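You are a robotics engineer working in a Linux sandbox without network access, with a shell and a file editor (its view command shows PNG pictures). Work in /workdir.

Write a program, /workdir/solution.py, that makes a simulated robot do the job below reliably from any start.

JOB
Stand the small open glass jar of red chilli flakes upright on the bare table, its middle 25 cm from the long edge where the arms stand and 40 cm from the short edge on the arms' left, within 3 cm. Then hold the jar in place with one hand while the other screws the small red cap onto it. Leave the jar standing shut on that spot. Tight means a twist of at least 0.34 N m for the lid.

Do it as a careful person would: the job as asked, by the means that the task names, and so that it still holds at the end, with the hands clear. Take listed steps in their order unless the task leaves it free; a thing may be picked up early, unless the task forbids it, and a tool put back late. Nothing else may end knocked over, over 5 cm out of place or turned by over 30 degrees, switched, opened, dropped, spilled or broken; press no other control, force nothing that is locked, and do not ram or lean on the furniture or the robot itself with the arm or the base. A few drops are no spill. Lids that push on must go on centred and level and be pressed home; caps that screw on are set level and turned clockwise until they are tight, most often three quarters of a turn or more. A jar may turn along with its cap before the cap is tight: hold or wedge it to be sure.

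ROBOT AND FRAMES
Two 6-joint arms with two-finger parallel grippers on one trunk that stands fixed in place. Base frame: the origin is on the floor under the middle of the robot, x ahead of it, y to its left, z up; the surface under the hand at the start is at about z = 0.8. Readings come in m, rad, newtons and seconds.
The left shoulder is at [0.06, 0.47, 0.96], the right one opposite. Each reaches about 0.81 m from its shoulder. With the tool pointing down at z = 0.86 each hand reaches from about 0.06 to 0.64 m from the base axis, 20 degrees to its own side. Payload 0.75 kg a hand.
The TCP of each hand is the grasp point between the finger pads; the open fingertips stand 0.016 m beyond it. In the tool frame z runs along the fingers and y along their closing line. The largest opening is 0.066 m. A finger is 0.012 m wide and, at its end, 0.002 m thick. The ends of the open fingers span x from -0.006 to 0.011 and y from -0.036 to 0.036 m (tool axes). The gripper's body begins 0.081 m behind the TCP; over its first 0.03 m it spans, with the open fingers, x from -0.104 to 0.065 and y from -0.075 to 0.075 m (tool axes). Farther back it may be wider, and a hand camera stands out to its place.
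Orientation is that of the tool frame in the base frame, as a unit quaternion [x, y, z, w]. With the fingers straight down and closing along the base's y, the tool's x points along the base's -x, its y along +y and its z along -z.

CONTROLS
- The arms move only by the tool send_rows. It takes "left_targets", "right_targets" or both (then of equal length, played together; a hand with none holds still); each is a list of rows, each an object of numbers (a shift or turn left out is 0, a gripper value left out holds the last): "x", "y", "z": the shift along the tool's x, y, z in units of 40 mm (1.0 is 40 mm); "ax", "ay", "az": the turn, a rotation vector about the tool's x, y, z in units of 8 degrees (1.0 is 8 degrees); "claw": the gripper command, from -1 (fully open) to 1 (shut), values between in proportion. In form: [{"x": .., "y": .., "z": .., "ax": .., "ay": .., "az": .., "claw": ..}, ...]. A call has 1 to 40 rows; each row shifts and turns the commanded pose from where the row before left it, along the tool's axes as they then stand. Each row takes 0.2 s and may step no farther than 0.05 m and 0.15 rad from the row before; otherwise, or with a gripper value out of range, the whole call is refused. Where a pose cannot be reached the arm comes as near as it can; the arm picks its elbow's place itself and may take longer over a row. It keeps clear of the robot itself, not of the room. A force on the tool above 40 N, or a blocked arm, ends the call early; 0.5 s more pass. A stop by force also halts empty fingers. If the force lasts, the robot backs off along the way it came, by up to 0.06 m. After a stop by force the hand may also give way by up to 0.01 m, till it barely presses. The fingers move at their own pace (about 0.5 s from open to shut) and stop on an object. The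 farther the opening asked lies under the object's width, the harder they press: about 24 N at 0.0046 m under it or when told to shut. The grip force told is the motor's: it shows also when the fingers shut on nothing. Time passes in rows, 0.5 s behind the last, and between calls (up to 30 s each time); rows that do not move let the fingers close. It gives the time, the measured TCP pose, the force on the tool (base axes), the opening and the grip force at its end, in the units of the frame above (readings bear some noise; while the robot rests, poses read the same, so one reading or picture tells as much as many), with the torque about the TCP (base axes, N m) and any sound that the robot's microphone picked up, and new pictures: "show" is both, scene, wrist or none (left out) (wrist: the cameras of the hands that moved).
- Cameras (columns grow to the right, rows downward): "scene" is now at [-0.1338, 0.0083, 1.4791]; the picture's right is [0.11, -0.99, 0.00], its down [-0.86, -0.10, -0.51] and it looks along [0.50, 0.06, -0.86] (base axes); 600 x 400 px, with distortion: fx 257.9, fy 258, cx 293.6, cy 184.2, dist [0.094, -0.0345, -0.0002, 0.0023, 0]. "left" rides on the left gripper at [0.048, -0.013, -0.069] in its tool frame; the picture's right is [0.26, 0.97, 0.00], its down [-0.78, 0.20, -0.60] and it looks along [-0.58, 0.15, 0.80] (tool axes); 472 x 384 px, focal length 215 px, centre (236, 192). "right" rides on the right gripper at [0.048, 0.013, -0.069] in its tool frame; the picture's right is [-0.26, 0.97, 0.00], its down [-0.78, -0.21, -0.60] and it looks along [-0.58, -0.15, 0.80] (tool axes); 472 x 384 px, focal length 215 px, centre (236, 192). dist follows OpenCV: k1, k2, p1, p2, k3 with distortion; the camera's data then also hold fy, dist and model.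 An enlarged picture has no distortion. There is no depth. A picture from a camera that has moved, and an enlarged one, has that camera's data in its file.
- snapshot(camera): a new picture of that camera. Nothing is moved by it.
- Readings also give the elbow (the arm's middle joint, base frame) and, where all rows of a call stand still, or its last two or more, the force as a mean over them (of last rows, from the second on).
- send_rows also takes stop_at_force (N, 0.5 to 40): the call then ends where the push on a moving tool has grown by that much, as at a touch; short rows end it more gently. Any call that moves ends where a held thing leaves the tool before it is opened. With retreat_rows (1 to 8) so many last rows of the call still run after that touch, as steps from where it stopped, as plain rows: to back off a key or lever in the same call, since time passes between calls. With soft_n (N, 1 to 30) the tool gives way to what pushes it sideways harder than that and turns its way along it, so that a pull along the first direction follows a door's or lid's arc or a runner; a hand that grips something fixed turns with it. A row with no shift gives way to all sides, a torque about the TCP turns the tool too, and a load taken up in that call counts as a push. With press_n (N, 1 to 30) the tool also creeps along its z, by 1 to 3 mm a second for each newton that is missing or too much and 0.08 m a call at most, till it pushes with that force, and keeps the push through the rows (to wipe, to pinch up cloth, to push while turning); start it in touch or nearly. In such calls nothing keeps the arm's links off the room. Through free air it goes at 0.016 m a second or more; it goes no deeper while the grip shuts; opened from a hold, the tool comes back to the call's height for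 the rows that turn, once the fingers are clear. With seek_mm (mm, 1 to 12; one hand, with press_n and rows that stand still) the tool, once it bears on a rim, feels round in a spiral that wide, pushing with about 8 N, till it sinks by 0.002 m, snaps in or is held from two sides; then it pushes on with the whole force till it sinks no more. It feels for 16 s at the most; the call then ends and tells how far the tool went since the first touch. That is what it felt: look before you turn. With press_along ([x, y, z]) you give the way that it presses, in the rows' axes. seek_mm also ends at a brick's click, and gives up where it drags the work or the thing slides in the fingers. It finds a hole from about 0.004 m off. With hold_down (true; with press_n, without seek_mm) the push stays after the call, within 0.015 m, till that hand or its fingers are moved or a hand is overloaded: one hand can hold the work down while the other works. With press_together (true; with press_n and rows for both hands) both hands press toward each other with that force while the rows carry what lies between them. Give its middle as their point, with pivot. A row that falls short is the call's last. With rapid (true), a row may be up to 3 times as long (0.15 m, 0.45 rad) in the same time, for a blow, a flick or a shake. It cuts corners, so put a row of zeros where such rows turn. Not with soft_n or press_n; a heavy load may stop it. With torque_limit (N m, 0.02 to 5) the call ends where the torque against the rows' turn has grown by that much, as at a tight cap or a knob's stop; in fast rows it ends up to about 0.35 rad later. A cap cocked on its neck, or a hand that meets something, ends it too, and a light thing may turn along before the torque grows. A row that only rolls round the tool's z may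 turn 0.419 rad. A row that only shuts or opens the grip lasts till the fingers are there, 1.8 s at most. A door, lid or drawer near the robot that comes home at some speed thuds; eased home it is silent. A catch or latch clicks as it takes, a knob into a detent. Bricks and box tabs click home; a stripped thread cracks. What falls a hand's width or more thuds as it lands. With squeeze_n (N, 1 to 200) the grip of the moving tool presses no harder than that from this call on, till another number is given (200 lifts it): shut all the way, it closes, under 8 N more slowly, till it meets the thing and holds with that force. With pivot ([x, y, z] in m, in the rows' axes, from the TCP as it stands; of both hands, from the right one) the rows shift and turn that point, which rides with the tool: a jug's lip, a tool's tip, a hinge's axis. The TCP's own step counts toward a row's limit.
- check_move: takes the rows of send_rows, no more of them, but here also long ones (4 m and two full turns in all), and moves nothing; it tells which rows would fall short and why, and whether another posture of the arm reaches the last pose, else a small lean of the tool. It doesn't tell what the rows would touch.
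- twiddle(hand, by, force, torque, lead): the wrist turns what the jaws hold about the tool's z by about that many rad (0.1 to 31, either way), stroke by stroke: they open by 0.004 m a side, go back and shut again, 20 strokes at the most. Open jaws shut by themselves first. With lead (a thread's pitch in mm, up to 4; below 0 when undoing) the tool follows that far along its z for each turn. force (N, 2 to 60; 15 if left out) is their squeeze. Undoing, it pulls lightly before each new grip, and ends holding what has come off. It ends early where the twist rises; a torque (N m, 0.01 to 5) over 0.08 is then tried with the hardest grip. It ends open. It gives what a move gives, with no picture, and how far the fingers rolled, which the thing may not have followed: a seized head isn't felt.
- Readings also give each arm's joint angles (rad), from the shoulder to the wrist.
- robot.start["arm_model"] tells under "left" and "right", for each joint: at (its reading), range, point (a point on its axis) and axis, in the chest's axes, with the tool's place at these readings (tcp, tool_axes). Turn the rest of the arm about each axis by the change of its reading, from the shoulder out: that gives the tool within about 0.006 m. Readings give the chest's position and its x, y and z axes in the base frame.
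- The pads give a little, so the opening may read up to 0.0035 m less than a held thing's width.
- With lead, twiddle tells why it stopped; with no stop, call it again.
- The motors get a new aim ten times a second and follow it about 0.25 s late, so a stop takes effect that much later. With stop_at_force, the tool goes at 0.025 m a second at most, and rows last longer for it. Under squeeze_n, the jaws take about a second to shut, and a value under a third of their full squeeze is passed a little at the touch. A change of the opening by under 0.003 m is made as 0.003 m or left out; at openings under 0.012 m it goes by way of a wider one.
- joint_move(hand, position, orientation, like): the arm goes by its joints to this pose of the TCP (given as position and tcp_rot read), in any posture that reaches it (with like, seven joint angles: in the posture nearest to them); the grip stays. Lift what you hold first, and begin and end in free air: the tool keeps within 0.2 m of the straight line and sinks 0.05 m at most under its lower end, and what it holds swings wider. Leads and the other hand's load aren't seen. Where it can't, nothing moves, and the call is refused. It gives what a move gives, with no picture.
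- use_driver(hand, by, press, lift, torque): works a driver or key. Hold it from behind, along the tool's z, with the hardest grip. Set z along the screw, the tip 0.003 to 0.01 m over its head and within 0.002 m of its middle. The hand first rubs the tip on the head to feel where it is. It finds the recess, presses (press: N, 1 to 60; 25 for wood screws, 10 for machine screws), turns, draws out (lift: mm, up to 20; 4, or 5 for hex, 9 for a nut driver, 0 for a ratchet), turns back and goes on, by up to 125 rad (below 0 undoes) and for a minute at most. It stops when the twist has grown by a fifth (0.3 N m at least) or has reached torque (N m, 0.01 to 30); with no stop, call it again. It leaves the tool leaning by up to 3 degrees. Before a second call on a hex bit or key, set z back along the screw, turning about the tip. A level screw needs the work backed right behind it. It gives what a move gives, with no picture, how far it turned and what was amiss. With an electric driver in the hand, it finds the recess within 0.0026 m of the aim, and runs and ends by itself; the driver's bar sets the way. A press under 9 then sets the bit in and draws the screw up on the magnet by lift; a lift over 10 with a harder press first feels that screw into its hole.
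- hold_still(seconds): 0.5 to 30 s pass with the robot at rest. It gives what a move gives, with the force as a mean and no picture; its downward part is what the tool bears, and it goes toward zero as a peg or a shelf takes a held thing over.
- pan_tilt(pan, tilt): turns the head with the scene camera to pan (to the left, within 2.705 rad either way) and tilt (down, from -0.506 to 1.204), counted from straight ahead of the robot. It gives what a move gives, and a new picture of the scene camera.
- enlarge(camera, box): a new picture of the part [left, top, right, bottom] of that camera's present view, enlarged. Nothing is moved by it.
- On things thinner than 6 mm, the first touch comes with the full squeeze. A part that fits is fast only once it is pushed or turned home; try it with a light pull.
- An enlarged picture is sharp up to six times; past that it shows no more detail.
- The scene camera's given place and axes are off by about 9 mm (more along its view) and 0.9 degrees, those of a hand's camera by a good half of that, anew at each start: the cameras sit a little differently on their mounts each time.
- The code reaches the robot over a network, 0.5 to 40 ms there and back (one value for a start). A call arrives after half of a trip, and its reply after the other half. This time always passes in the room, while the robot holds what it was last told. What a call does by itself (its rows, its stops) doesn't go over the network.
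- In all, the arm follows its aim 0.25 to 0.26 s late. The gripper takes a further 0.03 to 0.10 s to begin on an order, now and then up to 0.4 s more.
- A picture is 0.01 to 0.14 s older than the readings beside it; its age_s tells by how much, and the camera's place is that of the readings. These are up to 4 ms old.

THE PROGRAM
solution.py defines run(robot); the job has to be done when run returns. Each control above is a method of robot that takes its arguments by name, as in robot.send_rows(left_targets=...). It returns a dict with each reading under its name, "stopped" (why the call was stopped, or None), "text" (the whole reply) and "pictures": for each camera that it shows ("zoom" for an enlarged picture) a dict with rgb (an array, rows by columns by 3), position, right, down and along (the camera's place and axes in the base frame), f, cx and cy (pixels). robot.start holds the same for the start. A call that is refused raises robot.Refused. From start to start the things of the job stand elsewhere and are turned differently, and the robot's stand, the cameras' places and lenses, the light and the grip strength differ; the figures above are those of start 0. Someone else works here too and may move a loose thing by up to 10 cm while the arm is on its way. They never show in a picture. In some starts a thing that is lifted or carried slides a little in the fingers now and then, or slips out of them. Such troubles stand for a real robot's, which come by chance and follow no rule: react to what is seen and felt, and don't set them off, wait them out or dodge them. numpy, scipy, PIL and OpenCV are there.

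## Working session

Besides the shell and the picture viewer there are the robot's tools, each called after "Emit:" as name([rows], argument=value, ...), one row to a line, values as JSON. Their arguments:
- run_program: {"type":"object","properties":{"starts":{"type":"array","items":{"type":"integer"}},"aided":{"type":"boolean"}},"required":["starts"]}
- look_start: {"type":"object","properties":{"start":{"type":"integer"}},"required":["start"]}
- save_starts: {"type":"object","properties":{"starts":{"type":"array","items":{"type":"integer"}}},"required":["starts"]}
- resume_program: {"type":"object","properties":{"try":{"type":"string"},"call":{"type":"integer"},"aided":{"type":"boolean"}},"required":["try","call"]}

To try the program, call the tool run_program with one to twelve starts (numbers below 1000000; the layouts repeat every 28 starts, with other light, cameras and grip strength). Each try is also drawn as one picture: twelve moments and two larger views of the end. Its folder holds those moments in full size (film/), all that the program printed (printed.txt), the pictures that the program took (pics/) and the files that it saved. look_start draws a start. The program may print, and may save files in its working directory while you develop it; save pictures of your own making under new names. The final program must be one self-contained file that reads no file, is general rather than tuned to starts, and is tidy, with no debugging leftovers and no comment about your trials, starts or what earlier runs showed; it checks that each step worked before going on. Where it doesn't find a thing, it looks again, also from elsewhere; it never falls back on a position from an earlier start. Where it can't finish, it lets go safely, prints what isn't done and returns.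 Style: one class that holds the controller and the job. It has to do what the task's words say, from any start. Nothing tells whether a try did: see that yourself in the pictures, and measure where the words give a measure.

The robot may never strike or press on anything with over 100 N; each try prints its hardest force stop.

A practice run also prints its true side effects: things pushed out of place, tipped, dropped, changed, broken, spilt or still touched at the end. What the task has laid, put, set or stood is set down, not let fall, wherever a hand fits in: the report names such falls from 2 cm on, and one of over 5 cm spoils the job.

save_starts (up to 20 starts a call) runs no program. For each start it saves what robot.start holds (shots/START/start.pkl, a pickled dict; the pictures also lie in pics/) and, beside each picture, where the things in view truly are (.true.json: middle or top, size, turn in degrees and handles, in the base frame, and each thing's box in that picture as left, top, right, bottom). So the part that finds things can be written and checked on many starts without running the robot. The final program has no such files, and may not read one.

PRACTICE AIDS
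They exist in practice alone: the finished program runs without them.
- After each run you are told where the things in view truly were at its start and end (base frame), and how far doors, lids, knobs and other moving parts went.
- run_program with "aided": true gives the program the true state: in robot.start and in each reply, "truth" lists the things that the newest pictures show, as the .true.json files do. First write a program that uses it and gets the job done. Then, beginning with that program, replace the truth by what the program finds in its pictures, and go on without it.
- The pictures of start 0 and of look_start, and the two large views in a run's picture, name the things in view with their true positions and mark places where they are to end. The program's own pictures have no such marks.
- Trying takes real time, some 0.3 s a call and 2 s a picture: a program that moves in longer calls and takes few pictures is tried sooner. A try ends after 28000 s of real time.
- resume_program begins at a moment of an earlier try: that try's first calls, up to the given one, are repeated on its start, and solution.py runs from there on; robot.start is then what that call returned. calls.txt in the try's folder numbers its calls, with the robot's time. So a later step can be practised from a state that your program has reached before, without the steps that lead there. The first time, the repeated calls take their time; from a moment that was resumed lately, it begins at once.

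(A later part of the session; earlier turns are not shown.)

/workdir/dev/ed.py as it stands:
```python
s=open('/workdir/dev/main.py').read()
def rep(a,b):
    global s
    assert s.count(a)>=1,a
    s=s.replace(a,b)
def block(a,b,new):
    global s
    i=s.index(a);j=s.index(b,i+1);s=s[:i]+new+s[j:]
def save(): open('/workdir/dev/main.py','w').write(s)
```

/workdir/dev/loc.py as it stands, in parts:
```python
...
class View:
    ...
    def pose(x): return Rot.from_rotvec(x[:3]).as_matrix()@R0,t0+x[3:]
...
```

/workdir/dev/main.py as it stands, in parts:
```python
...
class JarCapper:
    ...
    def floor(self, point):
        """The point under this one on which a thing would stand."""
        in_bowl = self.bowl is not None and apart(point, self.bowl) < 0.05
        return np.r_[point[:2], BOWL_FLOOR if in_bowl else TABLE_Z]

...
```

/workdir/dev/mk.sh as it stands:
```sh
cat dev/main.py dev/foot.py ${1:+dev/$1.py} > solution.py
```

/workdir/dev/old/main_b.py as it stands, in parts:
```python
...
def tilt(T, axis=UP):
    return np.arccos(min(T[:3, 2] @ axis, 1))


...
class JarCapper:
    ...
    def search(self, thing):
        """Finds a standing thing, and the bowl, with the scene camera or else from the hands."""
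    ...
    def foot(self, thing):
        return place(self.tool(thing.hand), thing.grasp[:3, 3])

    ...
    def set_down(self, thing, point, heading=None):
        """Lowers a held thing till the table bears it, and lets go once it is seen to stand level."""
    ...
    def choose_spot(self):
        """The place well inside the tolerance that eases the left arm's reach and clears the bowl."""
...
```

```bash
cd /workdir; sed -n 800,1140p dev/main.py; cat dev/summ.py dev/tr.py dev/v.py dev/ld.py
```

```text
        """Comes up to a standing thing by way of offsets from its grasp pose, looking at each, and grips it."""
        hand = thing.hand
        for offset in offsets:
            self.go(hand, shifted(grasp_pose(), offset), within=(0.004, 0.006, 0.03))
            self.confirm(thing, self.look(hand))
        for _ in range(3):
            self.go(hand, grasp_pose(), 0.008, within)
            self.confirm(thing, *self.hand_views(hand))
            if is_within(pose_gap(grasp_pose(), self.tool(hand)), (2 * within[0], 2 * within[1], 1)):
                break
        self.shut(thing)
        self.confirm(thing, *self.hand_views(hand))
        thing.grasp = thing.taken.grasp = np.linalg.inv(self.tool(hand)) @ thing.pose

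    def shut(self, thing):
        gap = self.grip(thing.hand, 0)
        if not -0.006 < gap - thing.width < 0.003:
            raise RuntimeError(f"the fingers didn't close on the {thing.name}")
        tool = self.tool(thing.hand)
        thing.grasp = np.linalg.inv(tool) @ thing.pose
        thing.taken = SimpleNamespace(grasp=thing.grasp, pitch=np.arccos(tool[:3, 2] @ level(heading_of(tool))))

    def foot(self, thing):
        return place(self.tool(thing.hand), thing.grasp[:3, 3])

    def carry(self, thing, foot, pace=0.015, within=None, heading=None, touching=False):
        """Takes a held thing's foot to a point, upright as far as the hand may lean for that."""
        heading = self.bearing(thing.hand, foot) if heading is None else heading
        R = hand_pose(foot, heading, thing.taken.pitch)[:3, :3]
        R = turn(np.clip(np.cross(R @ thing.grasp[:3, 2], UP), -thing.lean, thing.lean)) @ R
        self.go(thing.hand, frame(R, foot - R @ thing.grasp[:3, 3]), pace, within, touching)

    def lift(self, thing, height):
        """Raises a gripped thing straight up and checks that it came along."""
        self.carry(thing, self.floor(self.foot(thing)) + height * UP, 0.01, heading=heading_of(self.tool(thing.hand)))
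        self.check_hold(thing)

    def set_down(self, thing):
        """Lowers a held thing till it bears on what is under it, rights it if it leans, and lets go."""
        hand, point = thing.hand, self.floor(self.foot(thing))
        for depth in (0.002, 0.005, 0.008, 0.012):
            self.carry(thing, point - depth * UP, 0.006, heading=heading_of(self.tool(hand)), touching=True)
            self.measure_hold(thing)
            if self.foot(thing)[2] < point[2] + 0.003 + thing.width / 2 * tilt(thing.pose):
                break
        for _ in range(3):
            if tilt(thing.pose) > 0.12:
                over = (self.foot(thing) - self.tool(hand)[:3, 3]) * [1, 1, 0]
                self.go(hand, shifted(self.tool(hand), over - 0.002 * UP), 0.005, touching=True)
                self.measure_hold(thing)
        thing.pose = upright(self.floor(self.foot(thing)))
        self.grip(hand, OPEN)

    # The job

    def prepare(self):
        """Learns the arms' errors and measures the spot."""
        self.sightings = []
        self.survey()
        self.learn_arm("left", [(0.33, 0.3, 0.98, 0.6, 90), (0.45, 0.15, 0.96, -1.9, 90), (0.35, 0.12, 0.96, 0.9, 90),
                                (0.4, 0.25, 1.02, -0.6, 90), (0.42, 0.2, 1.0, 1.5, 90)])
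        self.learn_arm("right", [(0.33, -0.25, 1.02, 1.9, 90), (0.36, -0.05, 1.0, 0.2, 90), (0.45, 0.05, 1.0, 0.9, 55),
                                 (0.4, 0.0, 1.02, 0.9, 70), (0.35, 0.1, 1.0, 1.1, 50)])
        self.goal = find_goal(self.table)
        if self.goal is None:
            raise RuntimeError("the table's edges don't show")

    def choose_spot(self):
        """The place well inside the tolerance that eases the left arm's reach and clears the bowl."""
        def worth(spot):
            room = self.room(self.jar_pose(spot, HOLD_HEIGHT, HOLD_PITCH))
            stretch = max(apart(spot, self.shoulder["left"]) - 0.55, 0)
            return 2 * min(room, 0.012) - stretch - 0.3 * apart(spot, self.goal)

        self.spot = max((self.goal + distance * level(heading) for distance in np.linspace(0, 0.02, 5)
                         for heading in np.arange(0, 2 * np.pi, 0.25)), key=worth)

    def cap_heading(self, stroke=-1):
        """The left hand's heading at the start (1) or end (-1) of a stroke; between them it clears the right hand."""
        return self.bearing("right", self.goal) + stroke * HALF_STROKE

    def cap_rest(self):
        """A place on the table that is out of the right arm's way."""
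        return self.goal + [-0.06, 0.24, 0]

    def take_cap(self):
        """Picks the cap up and holds it low over its resting place."""
        cap, usual = self.cap, self.cap_heading()
        self.search(cap)

        def grasp_pose(heading):
            return hand_pose(place(cap.pose, CAP_HEIGHT * UP), heading)

        heading = max(usual + np.arange(-1.5, 1.8, 0.25),
                      key=lambda h: min(self.room(grasp_pose(h), self.jar), 0.03) - 0.002 * abs(h - usual))
        self.close_in(cap, lambda: grasp_pose(heading), [0.14 * UP, 0.04 * UP], (0.001, 0.001, 0.012))
        self.lift(cap, cap.hover)
        self.carry(cap, self.cap_rest() + cap.hover * UP, 0.02, heading=usual)

    def fetch_jar(self):
        """Lifts the jar from above, as out of the bowl, and stands it where it can be taken from the side."""
        jar = self.jar

        def grasp_pose():
            return self.jar_pose(jar.pose[:3, 3], PICK_HEIGHT, PICK_PITCH)

        def worth(point):
            return min(self.room(self.jar_pose(point, HOLD_HEIGHT, HOLD_PITCH)), 0.02) - 0.1 * apart(point, self.goal)

        back = -grasp_pose()[:3, 2]
        self.close_in(jar, grasp_pose, [0.15 * back, 0.085 * back], (0.0015, 0.003, 0.015))
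        halt = max((on_table(self.shoulder["right"]) + 0.655 * level(self.bearing("right", self.goal) + swing)
                    for swing in np.arange(0, 0.21, 0.02)), key=worth)
        start, high = on_table(self.foot(jar)), (BOWL_RIM - TABLE_Z + 0.03) * UP
        self.lift(jar, jar.hover)
        if self.bowl is not None and apart(start, self.bowl) < BOWL_RADIUS + 0.03:
            self.carry(jar, start + high)
            self.check_hold(jar)
            self.carry(jar, start + high + unit(halt - start) * min(apart(halt, start), 0.125), 0.025)
        self.carry(jar, halt + jar.hover * UP, 0.02)
        self.measure_hold(jar)
        self.set_down(jar)
        for pitch in np.linspace(PICK_PITCH, HOLD_PITCH, 4)[1:-1]:
            self.go("right", self.jar_pose(jar.pose[:3, 3], HOLD_HEIGHT + 0.015, pitch))

    def hold_jar(self, above):
        """Grips the jar from the side, after a look from that much higher."""
        self.close_in(self.jar, lambda: self.jar_pose(self.jar.pose[:3, 3], HOLD_HEIGHT, HOLD_PITCH), [above * UP],
                      (0.002, 0.003, 0.015))

    def shift_jar(self):
        """Carries the jar to its spot in short legs, so that it isn't dragged far if it slides down."""
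        jar, start = self.jar, on_table(self.foot(self.jar))
        self.lift(jar, jar.hover)
        for point in np.linspace(start, self.spot, 2 + int(apart(start, self.spot) / 0.03))[1:]:
            self.carry(jar, point + jar.hover * UP, 0.01)
            self.check_hold(jar)
        if apart(self.foot(jar), self.spot) > 0.002:
            self.carry(jar, self.spot + 0.8 * jar.hover * UP, 0.01, (0.002, 0.01, 0.03))
            self.check_hold(jar)
        self.set_down(jar)

    def stand_jar(self):
        """Ends with the jar on its spot and the right hand holding it from the side."""
        jar = self.jar
        self.search(jar)
        self.choose_spot()
        beside = self.jar_pose(jar.pose[:3, 3], HOLD_HEIGHT, HOLD_PITCH)
        if 0.6 < apart(beside[:3, 3], self.shoulder["right"]) < 0.78 and self.room(beside) > 0:
            self.go("right", shifted(beside, 0.14 * UP - 0.04 * beside[:3, 2]), 0.03)
            self.go("right", shifted(beside, 0.075 * UP), within=(0.003, 0.01, 0.03))
        else:
            self.fetch_jar()
        self.hold_jar(0.016)
        for _ in range(3):
            if apart(jar.pose[:3, 3], self.spot) < 0.006:
                break
            self.shift_jar()
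            self.hold_jar(0.008)
        if apart(jar.pose[:3, 3], self.goal) > TOLERANCE - 0.004:
            raise RuntimeError("the jar doesn't stand on its spot")
        self.standing = True

    def beside_jar(self):
        """A point for the cap's foot from which it can pass level over the neck."""
        return on_table(self.jar.pose[:3, 3]) - 0.1 * level(self.bearing("left", self.spot)) + 0.117 * UP

    def bring_cap(self):
        """Takes the cap up to the jar, after a new grip if it has slid in the fingers."""
        cap, heading = self.cap, self.cap_heading()
        if not self.sits_right(cap):
            self.set_down(cap)
            self.close_in(cap, lambda: hand_pose(place(cap.pose, CAP_HEIGHT * UP), heading), [0.02 * UP],
                          (0.001, 0.001, 0.012))
            self.lift(cap, cap.hover)
        self.carry(cap, self.beside_jar(), heading=heading)
        if not self.measure_hold(cap):
            raise RuntimeError("the cap isn't seen in the fingers")

    def reach_for_cap(self):
        """Brings the open left hand down around the cap that lies on the jar."""
        for height in (0.09, 0.03, 0):
            self.go("left", hand_pose(place(self.cap.pose, (CAP_HEIGHT + height) * UP), self.cap_heading()),
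                    within=(0.003, 0.004, 0.03))
            self.gauge()

    def seat_cap(self):
        """Lowers the cap over the neck, which it passes only when centred within a millimetre."""
        cap, jar, heading = self.cap, self.jar, self.cap_heading()
        self.carry(cap, place(jar.pose, (jar.height + 0.012) * UP), 0.012, (0.003, 0.004, 0.02), heading)
        self.gauge()
        for attempt in range(7):
            aside = 0.001 * min(attempt, 1) * level(2.4 * attempt)
            self.carry(cap, place(jar.pose, (jar.height + 0.005) * UP) + aside, 0.005, (0.0015, 0.002, 0.015), heading)
            offset = self.gauge()
            for _ in range(4):
                if apart(offset, aside) < 0.0006:
                    break
                self.ease((aside - offset) * [1, 1, 0])
                offset = self.gauge()
            self.ease(-(offset[2] + 0.005) * UP, touching=True)
            for _ in range(4):
                offset = self.gauge()
                if offset[2] < -0.003:
                    self.ease((SEATED - offset[2]) * UP, touching=True)
                    if self.let_cap_settle():
                        return
                    break
                self.ease(np.r_[(aside - offset)[:2], -0.005 - offset[2]], touching=True)
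            self.ease((0.007 - self.gauge()[2]) * UP)
        raise RuntimeError("the cap doesn't go over the neck")

    def let_cap_settle(self):
        """Opens the fingers a little; True if the cap lies level on the thread, else it is gripped again."""
        cap, jar = self.cap, self.jar
        self.grip("left", cap.width + 0.009)
        cap.pose = upright(place(jar.pose, (jar.height + SEATED) * UP))
        self.seated = self.gauge()[2] < SEATED + 0.002 and tilt(cap.pose, jar.pose[:3, 2]) < 0.08
        if not self.seated:
            self.regrip_cap(self.cap_heading())
        return self.seated

    def regrip_cap(self, heading):
        """Rolls the opened hand to heading and grips the cap on the jar squarely; gives the wrist's friction."""
        cap = self.cap
        if cap.grasp is not None:
            self.grip("left", cap.width + 0.009)
        q = self.joints("left")
        q[ROLL] += heading - heading_of(self.tool("left"))
        self.drive("left", q)
        friction = -self.twist()
        for _ in range(4):
            self.gauge()
            gap = place(cap.pose, CAP_HEIGHT * UP) - self.tool("left")[:3, 3]
            if is_within(gap, (0.0015, 0.003, 0)):
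                break
            self.ease(gap)
        self.shut(cap)
        return friction

    def twist(self):
        """The left wrist's torque against a clockwise turn."""
        return -self.forward("left", self.joints("left"))[:3, 2] @ self.state["left_torque"]

    def screw_cap(self):
        """Turns the cap stroke by stroke till the twist is well past tight, or the jar begins to turn along."""
        frictions, twists = [], [0.0]
        for _ in range(8):
            frictions.append(self.regrip_cap(self.cap_heading(1)))
            end = self.joints("left")[ROLL] - 2 * HALF_STROKE
            while self.joints("left")[ROLL] > end + 0.03:
                q = self.joints("left")
                q[ROLL] = max(q[ROLL] - (0.25 if twists[-1] < 0.12 else 0.08), end)
                q[SHOULDER] += 0.004
                self.drive("left", q, touching=True)
                twists.append(self.twist() - np.clip(np.mean(frictions), 0.02, 0.1))
                if min(twists[-2:]) > TIGHT + 0.07 or min(twists[-5:]) > TIGHT:
                    if self.gauge()[2] > (SEATED + HOME) / 2:
                        raise RuntimeError("the cap binds before it is down")
                    self.tight = True
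                    return
        raise RuntimeError("the cap doesn't get tight")

    def regroup(self):
        """Sets down what is held and parks the hands; a cap that sits well is kept, over its resting place."""
        cap, jar = self.cap, self.jar
        if jar.grasp is not None and (self.foot(jar)[2] > self.floor(jar.pose[:3, 3])[2] + 0.005 or tilt(jar.pose) > 0.1):
            self.set_down(jar)
        if cap.grasp is not None and not self.seated:
            if apart(self.foot(cap), jar.pose[:3, 3]) < 0.05:
                self.carry(cap, on_table(self.foot(cap)) + 0.117 * UP, 0.006, heading=self.cap_heading())
                self.carry(cap, self.beside_jar(), heading=self.cap_heading())
            if self.foot(cap)[2] > TABLE_Z + 2 * cap.hover:
                self.carry(cap, self.cap_rest() + cap.hover * UP, heading=self.cap_heading())
            if not self.sits_right(cap):
                self.set_down(cap)
        if cap.grasp is None or self.seated:
            self.withdraw("left")
        self.withdraw("right")

    def carry_on(self):
        """Looks how far the job has come and does the rest."""
        cap, jar = self.cap, self.jar
        self.regroup()
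        if self.goal is None:
            self.prepare()
        self.search(jar)
        self.standing = apart(jar.pose[:3, 3], self.goal) < TOLERANCE - 0.003
        capped = cap.grasp is None and self.cap_is_on_jar()
        self.seated, self.tight = self.seated and capped, self.tight and capped
        if self.standing and self.tight:
            return True
        if not capped and cap.grasp is None:
            self.take_cap()
        self.stand_jar()
        if not self.tight:
            if capped:
                self.reach_for_cap()
            else:
                self.bring_cap()
            if not (capped and self.let_cap_settle()):
                self.seat_cap()
            self.screw_cap()
        return False

    def let_go(self):
        """Sets down whatever is held and parks the hands, as far as that goes."""
        def lay_cap_down():
            if self.cap.grasp is not None:
                self.set_down(self.cap)

        for step in (self.regroup, lay_cap_down, self.regroup):
            try:
                step()
            except RuntimeError as setback:
                print(f"Setback: {setback}.")

    def work(self):
        for _ in range(14):
            try:
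                if self.carry_on():
                    print("The jar stands shut on its spot.")
                    return
            except RuntimeError as setback:
                print(f"Setback: {setback}.")
        self.let_go()
        steps = {"standing the jar on its spot": self.standing, "setting the cap on": self.seated,
                 "screwing it tight": self.tight, "the last check": False}
        print("Not done:", ", ".join(step for step, done in steps.items() if not done) + ".")


def run(robot):
    JarCapper(robot).work()
import sys,glob,pickle,re,numpy as np
for d in sorted(glob.glob('/workdir/runs/%s_*'%sys.argv[1]),key=lambda d:int(d.split('start')[1])):
    try: S=pickle.load(open(d+'/state.pkl','rb'))
    except Exception: print(d,'no state');continue
    T=open(d+'/out.txt').read();L=pickle.load(open(d+'/log.pkl','rb'))
    tr=lambda o:{x['name']:x for x in o.get('truth') or []}
    last={};first={};ev=[];prev={}
    for i,(n,k,o) in enumerate(L):
        t=tr(o);last.update(t)
        for a in t: first.setdefault(a,t[a])
        for name,h in(('spice jar','right'),('lid','left')):
            if name in t and h+'_position' in o:
                g=o[h+'_finger_gap'];dz=o[h+'_position'][2]-t[name]['centre'][2];c=np.array(t[name]['centre'])
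                p=prev.get(name)
                if p and p[0]<0.045 and g<0.045 and abs(dz-p[1])>0.004: ev.append('#%d %s slid %.0f(z%.0f,t%d)'%(i,name[-3:],1e3*(dz-p[1]),1e3*c[2]-800,t[name]['tilt']))
                if p and p[0]>0.06 and g>0.06 and np.linalg.norm(c-p[2])>0.008: ev.append('#%d %s moved %.0f(t%d)'%(i,name[-3:],1e3*np.linalg.norm(c-p[2]),t[name]['tilt']))
                prev[name]=(g,dz,c)
    s='%s t%.0f'%(d.split('start')[1],[o['time'] for n,k,o in L if 'time' in o][-1])
    if 'lid' in first and 'spice jar' in last:
        g=np.array(first['lid']['centre'])[:2]+[0.11,0.06];e=np.array(last['spice jar']['centre'])
        s+=' off %s goalerr %s lidz %.0f'%(((e[:2]-g)*1e3).round(),((S['goal'][:2]-g)*1e3).round() if S['goal'] is not None else None,1e3*(last['lid']['centre'][2]-e[2]))
        if 'cereal bowl' in last: s+=' bowl %.0f'%(1e3*np.linalg.norm(np.array(last['cereal bowl']['centre'])-first['cereal bowl']['centre']))
    sc=T.split('== screw_cap')
    tw=re.findall(r'tw (\S+) rMz (\S+) gap 3',sc[-1]) if len(sc)>1 else []
    seat=T.split('== seat_cap')[-1].split('== screw_cap')[0] if '== seat_cap' in T else ''
    print(s,'gauges',seat.count('gauge #'),'settles',seat.count('let_cap'),'strokes',sc[-1].count('regrip_cap') if len(sc)>1 else 0,'tw',[a for a,b in tw[-5:]],'setdowns',T.count('== set_down'),*ev,*re.findall(r'Setback.*|Not done.*|!#.{0,90}|Traceback',T),sep=' ')
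import pickle,sys,numpy as np
L=pickle.load(open(f'/workdir/runs/{sys.argv[1]}/log.pkl','rb'));a,b=int(sys.argv[2]),int(sys.argv[3])
for i,(n,k,o) in enumerate(L):
    if a<=i<=b:
        t={x['name']:x for x in o.get('truth') or []}
        print(i,n[:5],o.get('time'),'R',o.get('right_position'),o.get('right_finger_gap'),'L',o.get('left_position'),o.get('left_finger_gap'),*[(m[:3],t[m]['centre'],t[m]['tilt'],t[m]['yaw']) for m in('spice jar','lid') if m in t])
from ld import *
j=load(sys.argv[1]);calls=[int(a) for a in sys.argv[2:]];ims=[];lab=[]
for m in j.marks:
    if m['call'] not in calls: continue
    if m['tag']=='locate':
        th=cap if m['name']=='cap' else jar
        p=m['pose']
        if p is None:
            p=m['starts'][0]
            for k in range(2): (p,),_=fit([m['view']],[(th,p,m['spread'])])
        ims.append(draw(m['view'],[(th,p)]));lab.append(m['call'])
    else:
        for v in m['views']: ims.append(draw(v,[(jar,m['jar']),(cap,m['cap'])]));lab.append(m['call'])
mont(ims,'o.png',min(4,len(ims)),1,lab)
import pickle,sys,glob,os,numpy as np,cv2
sys.path.insert(0,'/workdir/dev')
exec(open('/workdir/dev/main.py').read())
from mont import mont
np.set_printoptions(precision=4,suppress=True,linewidth=200)
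def big(v):
    v.rgb=v.rgb.astype(np.float32)
    if not hasattr(v,'play'): v.play=(0.003,0.001)
def load(d):
    s=pickle.load(open(f'/workdir/runs/{os.path.basename(d)}/state.pkl','rb'))
    j=JarCapper.__new__(JarCapper);j.__dict__.update(s)
    if j.table is not None: j.table.rgb=j.table.rgb.astype(np.float32)
    for m in j.marks or []:
        for v in ([m['view']] if 'view' in m else m.get('views',[])): big(v)
    return j
def mm(x): return (np.asarray(x)*1000).round(1)
def dg(x): return np.degrees(x).round(2)
cap,jar=SimpleNamespace(**CAP),SimpleNamespace(**JAR)
def draw(v,items,size=330,gain=1.3):
    P=np.vstack([project(v.K,v.pose,place(p,np.vstack([ring(0.028,-0.005),ring(0.028,t.height+0.005)]))) for t,p in items])
    lo=np.maximum(P.min(0),0);hi=np.minimum(P.max(0),v.rgb.shape[1::-1]);c=(lo+hi)/2;s=size/max((hi-lo).max(),10)
    A=np.array([[s,0,size/2-s*c[0]],[0,s,size/2-s*c[1]]])
    im=cv2.warpAffine(np.clip(v.rgb[...,::-1]*gain,0,255).astype(np.uint8),A,(size,size),flags=cv2.INTER_CUBIC)
    for t,p in items:
        for q in project(v.K,v.pose,place(p,outline(t,p,v)[0])): cv2.circle(im,tuple(np.round(A@np.r_[q,1]).astype(int).clip(-999,9999)),1,(0,255,0),-1)
    return im
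```

```bash
cd /workdir; grep -n "==\|Setback\|locate" runs/022_start15/out.txt | tail -40 | cut -c1-220; tail -30 runs/022_start15/out.txt | cut -c1-220
```

```text
92:  locate #84 jar shares [0.52 0.52 0.52] foot [313.9 136.2 799.3] tilt [-0.5 -0.4] -truth [ 6.4  1.8 -0.7] (tilt 1) tcp-foot [-0.4 -0.9 53.4] gap 41.6
95:== hold_jar #88 t 129.8
99:  locate #91 jar shares [0.42 0.41] foot [313.8 133.5 800.3] tilt [ 0. -0.] -truth [ 4.8 -0.5  0.3] (tilt 0) tcp-foot [-2.3  2.6 74.3] gap 65.6
102:  locate #94 jar shares [0.46 0.45] foot [314.3 135.1 800.9] tilt [ 0. -0.] -truth [5.3 1.1 0.9] (tilt 0) tcp-foot [-0.1 -1.  62.3] gap 65.6
103:== shut jar #94 t 137.0
104:  locate #96 jar shares [0.46 0.46 0.45] foot [315.9 135.  801.6] tilt [-0. -0.] -truth [5.8 0.9 0.6] (tilt 0) tcp-foot [-0.  -1.  62.6] gap 41.0
106:  locate #98 jar shares [0.49 0.49 0.49] foot [314.4 134.3 834.1] tilt [-0.2  0.5] -truth [6.3 0.7 0.1] (tilt 1) tcp-foot [-0.2 -0.5 62.6] gap 41.0
107:== set_down jar #98 t 142.3
113:  locate #104 jar shares [0.22 0.04 0.04]
114:  locate #104 jar shares [0.21 0.21 0.21]
118:  locate #108 jar shares [0.25 0.25 0.23] foot [471.4 146.3 807.5] tilt [-1.4 -3.8] -truth [11.2  2.   5.4] (tilt 9) tcp-foot [-4.1 -5.  88. ] gap 32.3
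119:  locate #108 jar shares [0.31 0.27 0.27] foot [456.1 135.6 803.4] tilt [7.9 4.9] -truth [ 4.  -1.1  0.8] (tilt 9) tcp-foot [11.2  5.8 92. ] gap 32.3
122:  locate #111 jar shares [0.47 0.45 0.45] foot [464.5 136.6 829.3] tilt [1.2 0. ] -truth [4.6 1.6 2.3] (tilt 4) tcp-foot [ 1.7 -1.5 91.8] gap 32.0
126:  locate #115 jar shares [0.44 0.43 0.43] foot [470.8 138.8 804.1] tilt [-0.6 -1.4] -truth [5.3 1.6 3.1] (tilt 4) tcp-foot [-1.  -2.9 90.9] gap 32.0
127:== hold_jar #117 t 174.7
131:  locate #120 jar shares [0.47 0.47] foot [467.6 134.6 800.6] tilt [ 0. -0.] -truth [4.6 0.6 0.6] (tilt 0) tcp-foot [ 3.9  4.5 73.4] gap 66.0
134:  locate #123 jar shares [0.52 0.48] foot [468.1 135.4 800.8] tilt [ 0. -0.] -truth [5.1 1.4 0.8] (tilt 0) tcp-foot [-0.3 -1.8 60.5] gap 66.0
135:== shut jar #123 t 182.3
136:  locate #125 jar shares [0.53 0.53 0.53] foot [467.1 136.2 801.5] tilt [-0. -0.] -truth [5.1 2.2 0.5] (tilt 0) tcp-foot [-0.8 -1.4 60.7] gap 41.1
137:== bring_cap #125 t 184.6
138:  locate #126 cap shares [1. 1. 1.] foot [405.  367.5 825.5] tilt [-0.9  0.8] -truth [4.9 1.6 0.5] (tilt 2) tcp-foot [ 1.1  0.4 16. ] gap 37.2
140:  locate #128 cap shares [1. 1. 1.] foot [391.2 202.1 912.6] tilt [-0.7 -0.3] -truth [ 6.1  2.1 -0.4] (tilt 2) tcp-foot [ 1.1 -0.  16.2] gap 37.2
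141:== seat_cap #128 t 190.0
157:== let_cap_settle #150 t 206.6
159:== screw_cap #154 t 209.0
160:== regrip_cap #154 t 209.0
163:== shut cap #157 t 213.3
171:== regrip_cap #165 t 222.2
176:== shut cap #173 t 230.5
184:== regrip_cap #181 t 240.0
187:== shut cap #186 t 245.9
196:== regrip_cap #195 t 256.3
205:== shut cap #209 t 268.1
210:== regroup #215 t 273.1
215:== set_down jar #221 t 283.7
217:  locate #223 jar shares [0.56 0.55 0.55] foot [467.3 135.6 835.1] tilt [-0.2  0.4] -truth [5.1 1.9 1.1] (tilt 1) tcp-foot [-0.8 -1.2 62.9] gap 41.1
219:  locate #225 jar shares [0.49 0.49 0.49] foot [470.9 135.7 801.2] tilt [-0.  -0.5] -truth [4.9 1.3 1.2] (tilt 1) tcp-foot [-0.5 -2.1 62.9] gap 41.1
223:== search jar #230 t 299.4
224:  locate #232 jar shares [0.73 0.73 0.73] foot [469.7 135.5 801.5] tilt [0. 0.] -truth [4.8 1.5 1.5] (tilt 0)
225:  locate #233 cap shares [1. 1. 1.] foot [469.8 135.3 886.8] tilt [0.5 0. ] -truth [4.9 1.3 0.8] (tilt 0)
    drive #198 l send at [471.9 132.3 911.3] miss [-1.8  0.6 -2.3] 0.6 F [2.0, -3.1, 1.1] tw -0.04 rMz -0.04 gap 47.9 el 0.97 t 261.4
  gauge #200 off [  0.1  -0.7 -14.7] tilts [ 0.1 -0. ] [ 1.1 -0.4] [0.48 0.66] free | truth [  0.   0. -14.] 1 1 yaw -79.0 -63.0
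    drive #201 l send at [467.7 135.1 911.5] miss [ 2.2 -0.7 -0.9] 0.6 F [-6.0, 4.2, -1.6] tw -0.02 rMz -0.05 gap 47.9 el 0.97 t 263.5
  gauge #203 off [  0.2  -0.8 -14.8] tilts [ 0.1 -0. ] [ 1.3 -0.2] [0.53 0.66] free | truth [  0.   0. -14.] 1 1 yaw -79.0 -63.0
    drive #204 l send at [468.  136.2 911.6] miss [ 1.7 -1.5 -0.7] 0.7 F [-12.2, 9.2, -4.2] tw 0.04 rMz -0.04 gap 47.9 el 0.97 t 265.4
  gauge #206 off [  0.2  -0.7 -14.7] tilts [ 0.1 -0.1] [ 0.3 -0.2] [0.54 0.64] free | truth [  0.   0. -15.] 1 1 yaw -79.0 -63.0
    drive #207 l send at [469.7 135.4 912. ] miss [-0.4 -0.6 -0.7] 0.1 F [14.0, -12.3, 3.8] tw 0.04 rMz -0.04 gap 47.9 el 0.97 t 267.4
  gauge #209 off [  0.3  -0.8 -14.8] tilts [ 0.1 -0.1] [ 0.8 -0.3] [0.53 0.63] free | truth [  0.  -1. -14.] 1 1 yaw -79.0 -63.0
== shut cap #209 t 268.1
    drive #211 l send at [469.5 135.8 911.7] miss [-0.1 -0.2 -1.9] 1.7 F [-8.1, 5.0, 4.7] tw 0.47 rMz -0.37 gap 38.0 el 0.97 t 270.7
    drive #212 l send at [470.2 135.6 910.8] miss [-0.9  0.3 -1.3] 1.6 F [-9.9, 5.8, 3.9] tw 0.45 rMz -0.42 gap 38.0 el 0.97 t 271.7
    drive #213 l send at [470.3 135.9 910. ] miss [-0.2 -0.2 -1.3] 2.0 F [-19.5, 13.1, 1.7] tw 0.57 rMz -0.46 gap 38.0 el 0.96 t 272.4
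  gauge #215 off [  0.2   0.  -15.9] tilts [ 0.1 -0. ] [0.7 0.2] [0.5  0.63] held | truth [  1.   0. -14.] 1 1 yaw -83.0 -71.0
== regroup #215 t 273.1
    drive #218 l send at [471.8 134.6 944.4] miss [-0.9  0.8  0.6] 0.1 F [-2.6, 1.6, -9.6] tw -0.02 rMz -0.07 gap 66.0 el 0.85 t 277.0
    drive #219 l send at [ 433.2  167.1 1002.4] miss [-1.2 -0.1 -2.4] 0.7 F [18.6, -15.1, 4.2] tw 0.01 rMz -0.03 gap 66.0 el 1.08 t 278.3
    drive #220 l send at [ 328.6  443.  1142.7] miss [ 1.4 -1.2 -2.7] 1.1 F [12.4, -2.7, 9.9] tw 0.00 rMz -0.02 gap 66.0 el 1.56 t 282.7
    drive #221 r send at [465.8 133.4 865.2] miss [1.5 0.6 5.5] 0.7 F [10.8, 15.9, -12.6]  rMz -0.03 gap 41.1 el 1.18 t 283.7
== set_down jar #221 t 283.7
    drive #222 r send at [466.6 134.6 898.1] miss [ 0.7 -0.6  1.5] 0.5 F [14.2, 18.3, -11.2]  rMz 0.04 gap 41.1 el 1.19 t 284.9
  locate #223 jar shares [0.56 0.55 0.55] foot [467.3 135.6 835.1] tilt [-0.2  0.4] -truth [5.1 1.9 1.1] (tilt 1) tcp-foot [-0.8 -1.2 62.9] gap 41.1
    drive #224 r send at [470.  133.3 864.1] miss [-2.4  0.5 -2.3] 0.4 F [-11.6, -16.1, 7.9]  rMz 0.05 gap 41.1 el 1.17 t 289.2
  locate #225 jar shares [0.49 0.49 0.49] foot [470.9 135.7 801.2] tilt [-0.  -0.5] -truth [4.9 1.3 1.2] (tilt 1) tcp-foot [-0.5 -2.1 62.9] gap 41.1
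    drive #228 r send at [472.8 132.4 950.7] miss [-1.2  0.7 -5.7] 0.7 F [13.1, 19.1, -6.2]  rMz 0.02 gap 66.0 el 1.18 t 295.0
    drive #229 r send at [ 443.4   91.4 1003.9] miss [ 0.   0.4 -3.9] 0.5 F [11.0, 16.8, -2.7]  rMz -0.02 gap 66.0 el 1.46 t 296.3
    drive #230 r join at [ 326.7 -443.9 1148. ] miss [ 3.3  2.1 -8. ] 2.0 F [11.9, 2.4, 7.4]  rMz 0.03 gap 66.0 el 1.57 t 299.4
== search jar #230 t 299.4
  locate #232 jar shares [0.73 0.73 0.73] foot [469.7 135.5 801.5] tilt [0. 0.] -truth [4.8 1.5 1.5] (tilt 0)
  locate #233 cap shares [1. 1. 1.] foot [469.8 135.3 886.8] tilt [0.5 0. ] -truth [4.9 1.3 0.8] (tilt 0)
The jar stands shut on its spot.
```

```bash
cd /workdir; grep -n "def regroup" -A22 dev/old/main_b.py | head -40; cat > dev/t.py <<'EOF'
exec(open('/workdir/dev/ed.py').read())
rep('''        if jar.grasp is not None and (self.foot(jar)[2] > self.floor(jar.pose[:3, 3])[2] + 0.005 or tilt(jar.pose) > 0.1):
            self.set_down(jar)
''','''        if jar.grasp is not None and not self.standing:
            self.set_down(jar)
''')
rep('''        jar = self.jar
        self.search(jar)
        self.choose_spot()
''','''        jar, self.standing = self.jar, False
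        self.search(jar)
        self.choose_spot()
''')
save()
EOF
python dev/t.py; sh dev/mk.sh; python -c "import solution"
```

```text
1027:    def regroup(self):
1028-        """Clears the hands from the jar, which is set down first; a held cap is kept, over its resting place."""
1029-        cap, jar = self.cap, self.jar
1030-        if cap.grasp is None or self.seated:
1031-            self.withdraw("left")
1032-        else:
1033-            if apart(self.foot(cap), jar.pose[:3, 3]) < 0.05:
1034-                self.carry(cap, on_table(self.foot(cap)) + 0.117 * UP, 0.006, heading=self.cap_heading())
1035-                self.carry(cap, self.beside_jar(), heading=self.cap_heading())
1036-            self.carry(cap, self.cap_rest() + cap.hover * UP, heading=self.cap_heading())
1037-        if jar.grasp is not None and self.foot(jar)[2] > jar.rest[2] + 0.005:
1038-            self.carry(jar, np.r_[jar.rest[:2], self.foot(jar)[2]])
1039-            self.set_down(jar, jar.rest)
1040-        self.withdraw("right")
1041-
1042-    def carry_on(self):
1043-        """Looks how far the job has come and does the rest."""
1044-        cap, jar = self.cap, self.jar
1045-        self.regroup()
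1046-        if self.goal is None:
1047-            self.prepare()
1048-        self.search(jar)
1049-        self.standing = apart(jar.pose[:3, 3], self.goal) < TOLERANCE - 0.005
```

Emit:
run_program(starts=[3,5,6,16,27,17,18,19], aided=true)

```text
start 3: the program ran to its end; ended at 279 s after 224 calls; force stops 1, the hardest at 40 N; side effects: none; picture: runs/023_start3/film.png
truly, at the start (base frame, m): spice jar middle [0.388, -0.16, 0.858], turned -90.0 degrees; lid middle [0.4, 0.02, 0.809], turned -90.0 degrees; cereal bowl middle [0.388, -0.16, 0.834], turned -90.0 degrees
truly, at the end (base frame, m): spice jar middle [0.495, 0.091, 0.85], turned -93.0 degrees; cereal bowl middle [0.388, -0.16, 0.834], turned -90.0 degrees; kitchen scale tare button middle [0.574, 0.29, 0.819], slid to -0.0 (shut 0.0, open 0.002)
truly, parts that move: kitchen scale tare button slides from 0 (shut) to 2 (open) mm: -0 at the start, -0 to -0 on the way, -0 at the end
The jar stands shut on its spot.

start 5: the program ran to its end; ended at 284 s after 252 calls; force stops 0; side effects: none; picture: runs/023_start5/film.png
truly, at the start (base frame, m): spice jar middle [0.39, -0.174, 0.858], turned -90.0 degrees; plank table top [0.77, -0.39, 0.8], turned -90.0 degrees; lid middle [0.35, 0.07, 0.809], turned -90.0 degrees; cereal bowl middle [0.39, -0.174, 0.834], turned -90.0 degrees
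truly, at the end (base frame, m): spice jar middle [0.46, 0.127, 0.85], turned -77.0 degrees; plank table top [0.77, -0.39, 0.8], turned -90.0 degrees; kitchen scale tare button middle [0.524, 0.34, 0.819], slid to -0.0 (shut 0.0, open 0.002); lid middle [0.46, 0.127, 0.895], turned 14.0 degrees; cereal bowl middle [0.39, -0.174, 0.834], turned -90.0 degrees; kitchen scale middle [0.61, 0.395, 0.809], turned -90.0 degrees
truly, parts that move: kitchen scale tare button slides from 0 (shut) to 2 (open) mm: -0 at the start, -0 to -0 on the way, -0 at the end
The jar stands shut on its spot.

start 6: the program ran to its end; ended at 314 s after 253 calls; force stops 1, the hardest at 40 N; side effects: none; picture: runs/023_start6/film.png
truly, at the start (base frame, m): spice jar middle [0.44, -0.253, 0.858], turned -90.0 degrees; lid middle [0.4, 0.07, 0.809], turned -90.0 degrees; cereal bowl middle [0.44, -0.253, 0.834], turned -90.0 degrees; onion piece middle [0.69, -0.281, 0.82], turned 49.0 degrees; onion piece middle [0.696, -0.308, 0.822], turned -90.0 degrees; onion piece middle [0.71, -0.277, 0.82], turned -90.0 degrees; onion piece middle [0.708, -0.259, 0.82], turned 47.0 degrees; onion piece middle [0.713, -0.381, 0.822], turned -90.0 degrees; kitchen scale tare button middle [0.574, 0.34, 0.819], slid to -0.0 (shut 0.0, open 0.002); onion piece middle [0.731, -0.255, 0.82], turned -149.0 degrees; onion piece middle [0.74, -0.361, 0.832], turned -91.0 degrees; onion piece middle [0.759, -0.326, 0.836], turned -92.0 degrees; onion piece middle [0.76, -0.344, 0.836], turned -92.0 degrees; onion piece middle [0.756, -0.249, 0.821], turned -90.0 degrees; onion piece middle [0.765, -0.267, 0.83], turned -86.0 degrees
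truly, at the end (base frame, m): spice jar middle [0.512, 0.136, 0.85], turned -72.0 degrees; plank table top [0.82, -0.39, 0.8], turned -90.0 degrees; cereal bowl middle [0.44, -0.253, 0.834], turned -90.0 degrees; kitchen scale tare button middle [0.574, 0.34, 0.819], slid to -0.0 (shut 0.0, open 0.002); lid middle [0.512, 0.136, 0.895], turned -2.0 degrees
truly, parts that move: kitchen scale tare button slides from 0 (shut) to 2 (open) mm: -0 at the start, -0 to -0 on the way, -0 at the end
Setback: the jar has slid in the fingers. The jar stands shut on its spot.

start 16: the program ran to its end; ended at 265 s after 205 calls; force stops 0; side effects: none; picture: runs/023_start16/film.png
truly, at the start (base frame, m): spice jar middle [0.39, -0.126, 0.858], turned -90.0 degrees; lid middle [0.35, 0.02, 0.809], turned -90.0 degrees; cereal bowl middle [0.39, -0.126, 0.834], turned -90.0 degrees; kitchen scale tare button middle [0.524, 0.29, 0.819], slid to -0.0 (shut 0.0, open 0.002)
truly, at the end (base frame, m): spice jar middle [0.465, 0.094, 0.85], turned -84.0 degrees; plank table top [0.77, -0.44, 0.8], turned -90.0 degrees; kitchen scale tare button middle [0.524, 0.29, 0.819], slid to -0.0 (shut 0.0, open 0.002); kitchen scale middle [0.61, 0.345, 0.809], turned -90.0 degrees; lid middle [0.465, 0.094, 0.895], turned 53.0 degrees
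truly, parts that move: kitchen scale tare button slides from 0 (shut) to 2 (open) mm: -0 at the start, -0 to -0 on the way, -0 at the end
The jar stands shut on its spot.

start 27: the program ran to its end; ended at 253 s after 199 calls; force stops 0; side effects: none; picture: runs/023_start27/film.png
truly, at the start (base frame, m): spice jar middle [0.39, -0.119, 0.858], turned -90.0 degrees; plank table top [0.77, -0.44, 0.8], turned -90.0 degrees; lid middle [0.35, 0.02, 0.809], turned -90.0 degrees; cereal bowl middle [0.39, -0.119, 0.834], turned -90.0 degrees; kitchen scale tare button middle [0.524, 0.29, 0.819], slid to -0.0 (shut 0.0, open 0.002); onion piece middle [0.64, -0.332, 0.82], turned 49.0 degrees; onion piece middle [0.658, -0.309, 0.82], turned 47.0 degrees; onion piece middle [0.646, -0.358, 0.822], turned -90.0 degrees; onion piece middle [0.659, -0.327, 0.82], turned -90.0 degrees; onion piece middle [0.681, -0.306, 0.82], turned -149.0 degrees; kitchen scale middle [0.61, 0.345, 0.809], turned -90.0 degrees; onion piece middle [0.706, -0.299, 0.821], turned -90.0 degrees; onion piece middle [0.703, -0.351, 0.833], turned -84.0 degrees; onion piece middle [0.715, -0.317, 0.83], turned -86.0 degrees; onion piece middle [0.663, -0.431, 0.822], turned -90.0 degrees
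truly, at the end (base frame, m): spice jar middle [0.466, 0.099, 0.85], turned -80.0 degrees; plank table top [0.77, -0.44, 0.8], turned -90.0 degrees; kitchen scale tare button middle [0.524, 0.29, 0.819], slid to -0.0 (shut 0.0, open 0.002); lid middle [0.466, 0.099, 0.895], turned 54.0 degrees; kitchen scale middle [0.61, 0.345, 0.809], turned -90.0 degrees
truly, parts that move: kitchen scale tare button slides from 0 (shut) to 2 (open) mm: -0 at the start, -0 to -0 on the way, -0 at the end
The jar stands shut on its spot.

start 17: the program ran to its end; ended at 275 s after 215 calls; force stops 0; side effects: none; picture: runs/023_start17/film.png
truly, at the start (base frame, m): spice jar middle [0.336, -0.16, 0.858], turned -90.0 degrees; lid middle [0.35, 0.02, 0.809], turned -90.0 degrees; cereal bowl middle [0.336, -0.16, 0.834], turned -90.0 degrees; onion piece middle [0.64, -0.332, 0.82], turned 49.0 degrees; onion piece middle [0.646, -0.358, 0.822], turned -90.0 degrees; onion piece middle [0.658, -0.309, 0.82], turned 47.0 degrees; onion piece middle [0.659, -0.327, 0.82], turned -90.0 degrees; onion piece middle [0.665, -0.388, 0.83], turned -87.0 degrees; onion piece middle [0.681, -0.306, 0.82], turned -149.0 degrees; onion piece middle [0.703, -0.351, 0.833], turned -84.0 degrees; onion piece middle [0.706, -0.299, 0.821], turned -90.0 degrees; onion piece middle [0.663, -0.431, 0.822], turned -90.0 degrees; onion piece middle [0.715, -0.317, 0.83], turned -86.0 degrees; onion piece middle [0.69, -0.411, 0.832], turned -91.0 degrees; onion piece middle [0.709, -0.376, 0.836], turned -92.0 degrees; onion piece middle [0.71, -0.394, 0.836], turned -92.0 degrees
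truly, at the end (base frame, m): spice jar middle [0.464, 0.087, 0.85], turned -89.0 degrees; plank table top [0.77, -0.44, 0.8], turned -90.0 degrees; kitchen scale tare button middle [0.524, 0.29, 0.819], slid to -0.0 (shut 0.0, open 0.002); cereal bowl middle [0.336, -0.16, 0.834], turned -90.0 degrees; kitchen scale middle [0.61, 0.345, 0.809], turned -90.0 degrees
truly, parts that move: kitchen scale tare button slides from 0 (shut) to 2 (open) mm: -0 at the start, -0 to -0 on the way, -0 at the end
The jar stands shut on its spot.

start 18: the program ran to its end; ended at 262 s after 213 calls; force stops 1, the hardest at 40 N; side effects: none; picture: runs/023_start18/film.png
truly, at the start (base frame, m): spice jar middle [0.39, -0.2, 0.858], turned -90.0 degrees; plank table top [0.77, -0.44, 0.8], turned -90.0 degrees; lid middle [0.35, 0.02, 0.809], turned -90.0 degrees; cereal bowl middle [0.39, -0.2, 0.834], turned -90.0 degrees; onion piece middle [0.63, -0.336, 0.82], turned -145.0 degrees; onion piece middle [0.646, -0.358, 0.822], turned -90.0 degrees; onion piece middle [0.64, -0.331, 0.82], turned 49.0 degrees; onion piece middle [0.653, -0.35, 0.822], turned -90.0 degrees; onion piece middle [0.646, -0.313, 0.819], turned -131.0 degrees; onion piece middle [0.665, -0.387, 0.83], turned -87.0 degrees; onion piece middle [0.66, -0.392, 0.822], turned -90.0 degrees; onion piece middle [0.671, -0.375, 0.829], turned -89.0 degrees; onion piece middle [0.663, -0.344, 0.822], turned -90.0 degrees; onion piece middle [0.663, -0.431, 0.822], turned -90.0 degrees; onion piece middle [0.66, -0.327, 0.82], turned -90.0 degrees; onion piece middle [0.658, -0.309, 0.82], turned 47.0 degrees
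truly, at the end (base frame, m): spice jar middle [0.468, 0.084, 0.85], turned -73.0 degrees; plank table top [0.77, -0.44, 0.8], turned -90.0 degrees; cereal bowl middle [0.39, -0.2, 0.834], turned -90.0 degrees; kitchen scale middle [0.61, 0.345, 0.809], turned -90.0 degrees
truly, parts that move: kitchen scale tare button slides from 0 (shut) to 2 (open) mm: -0 at the start, -0 to -0 on the way, -0 at the end
The jar stands shut on its spot.

start 19: the program ran to its end; ended at 244 s after 198 calls; force stops 0; side effects: none; picture: runs/023_start19/film.png
truly, at the start (base frame, m): spice jar middle [0.433, -0.16, 0.858], turned -90.0 degrees; plank table top [0.77, -0.44, 0.8], turned -90.0 degrees; cereal bowl middle [0.433, -0.16, 0.834], turned -90.0 degrees; lid middle [0.35, 0.02, 0.809], turned -90.0 degrees; onion piece middle [0.64, -0.331, 0.82], turned 49.0 degrees; onion piece middle [0.658, -0.309, 0.82], turned 47.0 degrees; onion piece middle [0.66, -0.327, 0.82], turned -90.0 degrees; onion piece middle [0.646, -0.358, 0.822], turned -90.0 degrees; onion piece middle [0.663, -0.344, 0.822], turned -90.0 degrees; onion piece middle [0.681, -0.305, 0.82], turned -149.0 degrees; onion piece middle [0.674, -0.336, 0.822], turned -90.0 degrees; onion piece middle [0.671, -0.375, 0.829], turned -89.0 degrees; onion piece middle [0.66, -0.392, 0.822], turned -90.0 degrees; onion piece middle [0.706, -0.299, 0.821], turned -90.0 degrees; onion piece middle [0.715, -0.317, 0.83], turned -86.0 degrees; onion piece middle [0.703, -0.351, 0.833], turned -84.0 degrees
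truly, at the end (base frame, m): spice jar middle [0.457, 0.087, 0.85], turned -77.0 degrees; plank table top [0.77, -0.44, 0.8], turned -90.0 degrees; kitchen scale tare button middle [0.524, 0.29, 0.819], slid to -0.0 (shut 0.0, open 0.002); cereal bowl middle [0.433, -0.16, 0.834], turned -90.0 degrees; kitchen scale middle [0.61, 0.345, 0.809], turned -90.0 degrees
truly, parts that move: kitchen scale tare button slides from 0 (shut) to 2 (open) mm: -0 at the start, -0 to -0 on the way, -0 at the end
The jar stands shut on its spot.
```

```bash
cd /workdir; python dev/summ.py 023
```

```text
3 t279 off [-15.  11.] goalerr [3. 1.] lidz 45 bowl 0 gauges 10 settles 1 strokes 5 tw ['0.11', '0.09', '0.14', '0.47', '0.53'] setdowns 2 !#181 send_rows stopped in row 1 (left hand): the force on the tool passed its limit at 40 N
5 t284 off [ 0. -3.] goalerr [2. 3.] lidz 45 bowl 0 gauges 24 settles 1 strokes 3 tw ['0.06', '0.29', '0.33', '0.47', '0.50'] setdowns 2
6 t313 off [2. 6.] goalerr [-3. -0.] lidz 45 bowl 0 gauges 8 settles 1 strokes 4 tw ['0.22', '0.32', '0.37', '0.48', '0.52'] setdowns 3 #89 jar slid 36(z51,t5) Setback: the jar has slid in the fingers. !#241 send_rows stopped in row 2 (left hand): the force on the tool passed its limit at 40 N
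16 t265 off [ 5. 14.] goalerr [1. 5.] lidz 45 bowl 0 gauges 9 settles 1 strokes 4 tw ['0.07', '0.06', '0.07', '0.45', '0.52'] setdowns 2
17 t275 off [4. 7.] goalerr [-0.  8.] lidz 45 bowl 0 gauges 5 settles 1 strokes 4 tw ['0.10', '0.10', '0.34', '0.45', '0.51'] setdowns 2
18 t261 off [8. 4.] goalerr [-1. -3.] lidz 45 bowl 0 gauges 9 settles 1 strokes 4 tw ['0.10', '0.07', '0.15', '0.47', '0.56'] setdowns 2 !#201 send_rows stopped in row 3 (left hand): the force on the tool passed its limit at 40 N
19 t243 off [-3.  7.] goalerr [ 3. -5.] lidz 45 bowl 0 gauges 7 settles 1 strokes 3 tw ['0.40', '0.47', '0.43', '0.45', '0.47'] setdowns 2
27 t252 off [ 6. 19.] goalerr [ 4. -0.] lidz 45 bowl 0 gauges 6 settles 1 strokes 4 tw ['0.09', '0.10', '0.07', '0.46', '0.56'] setdowns 2
```

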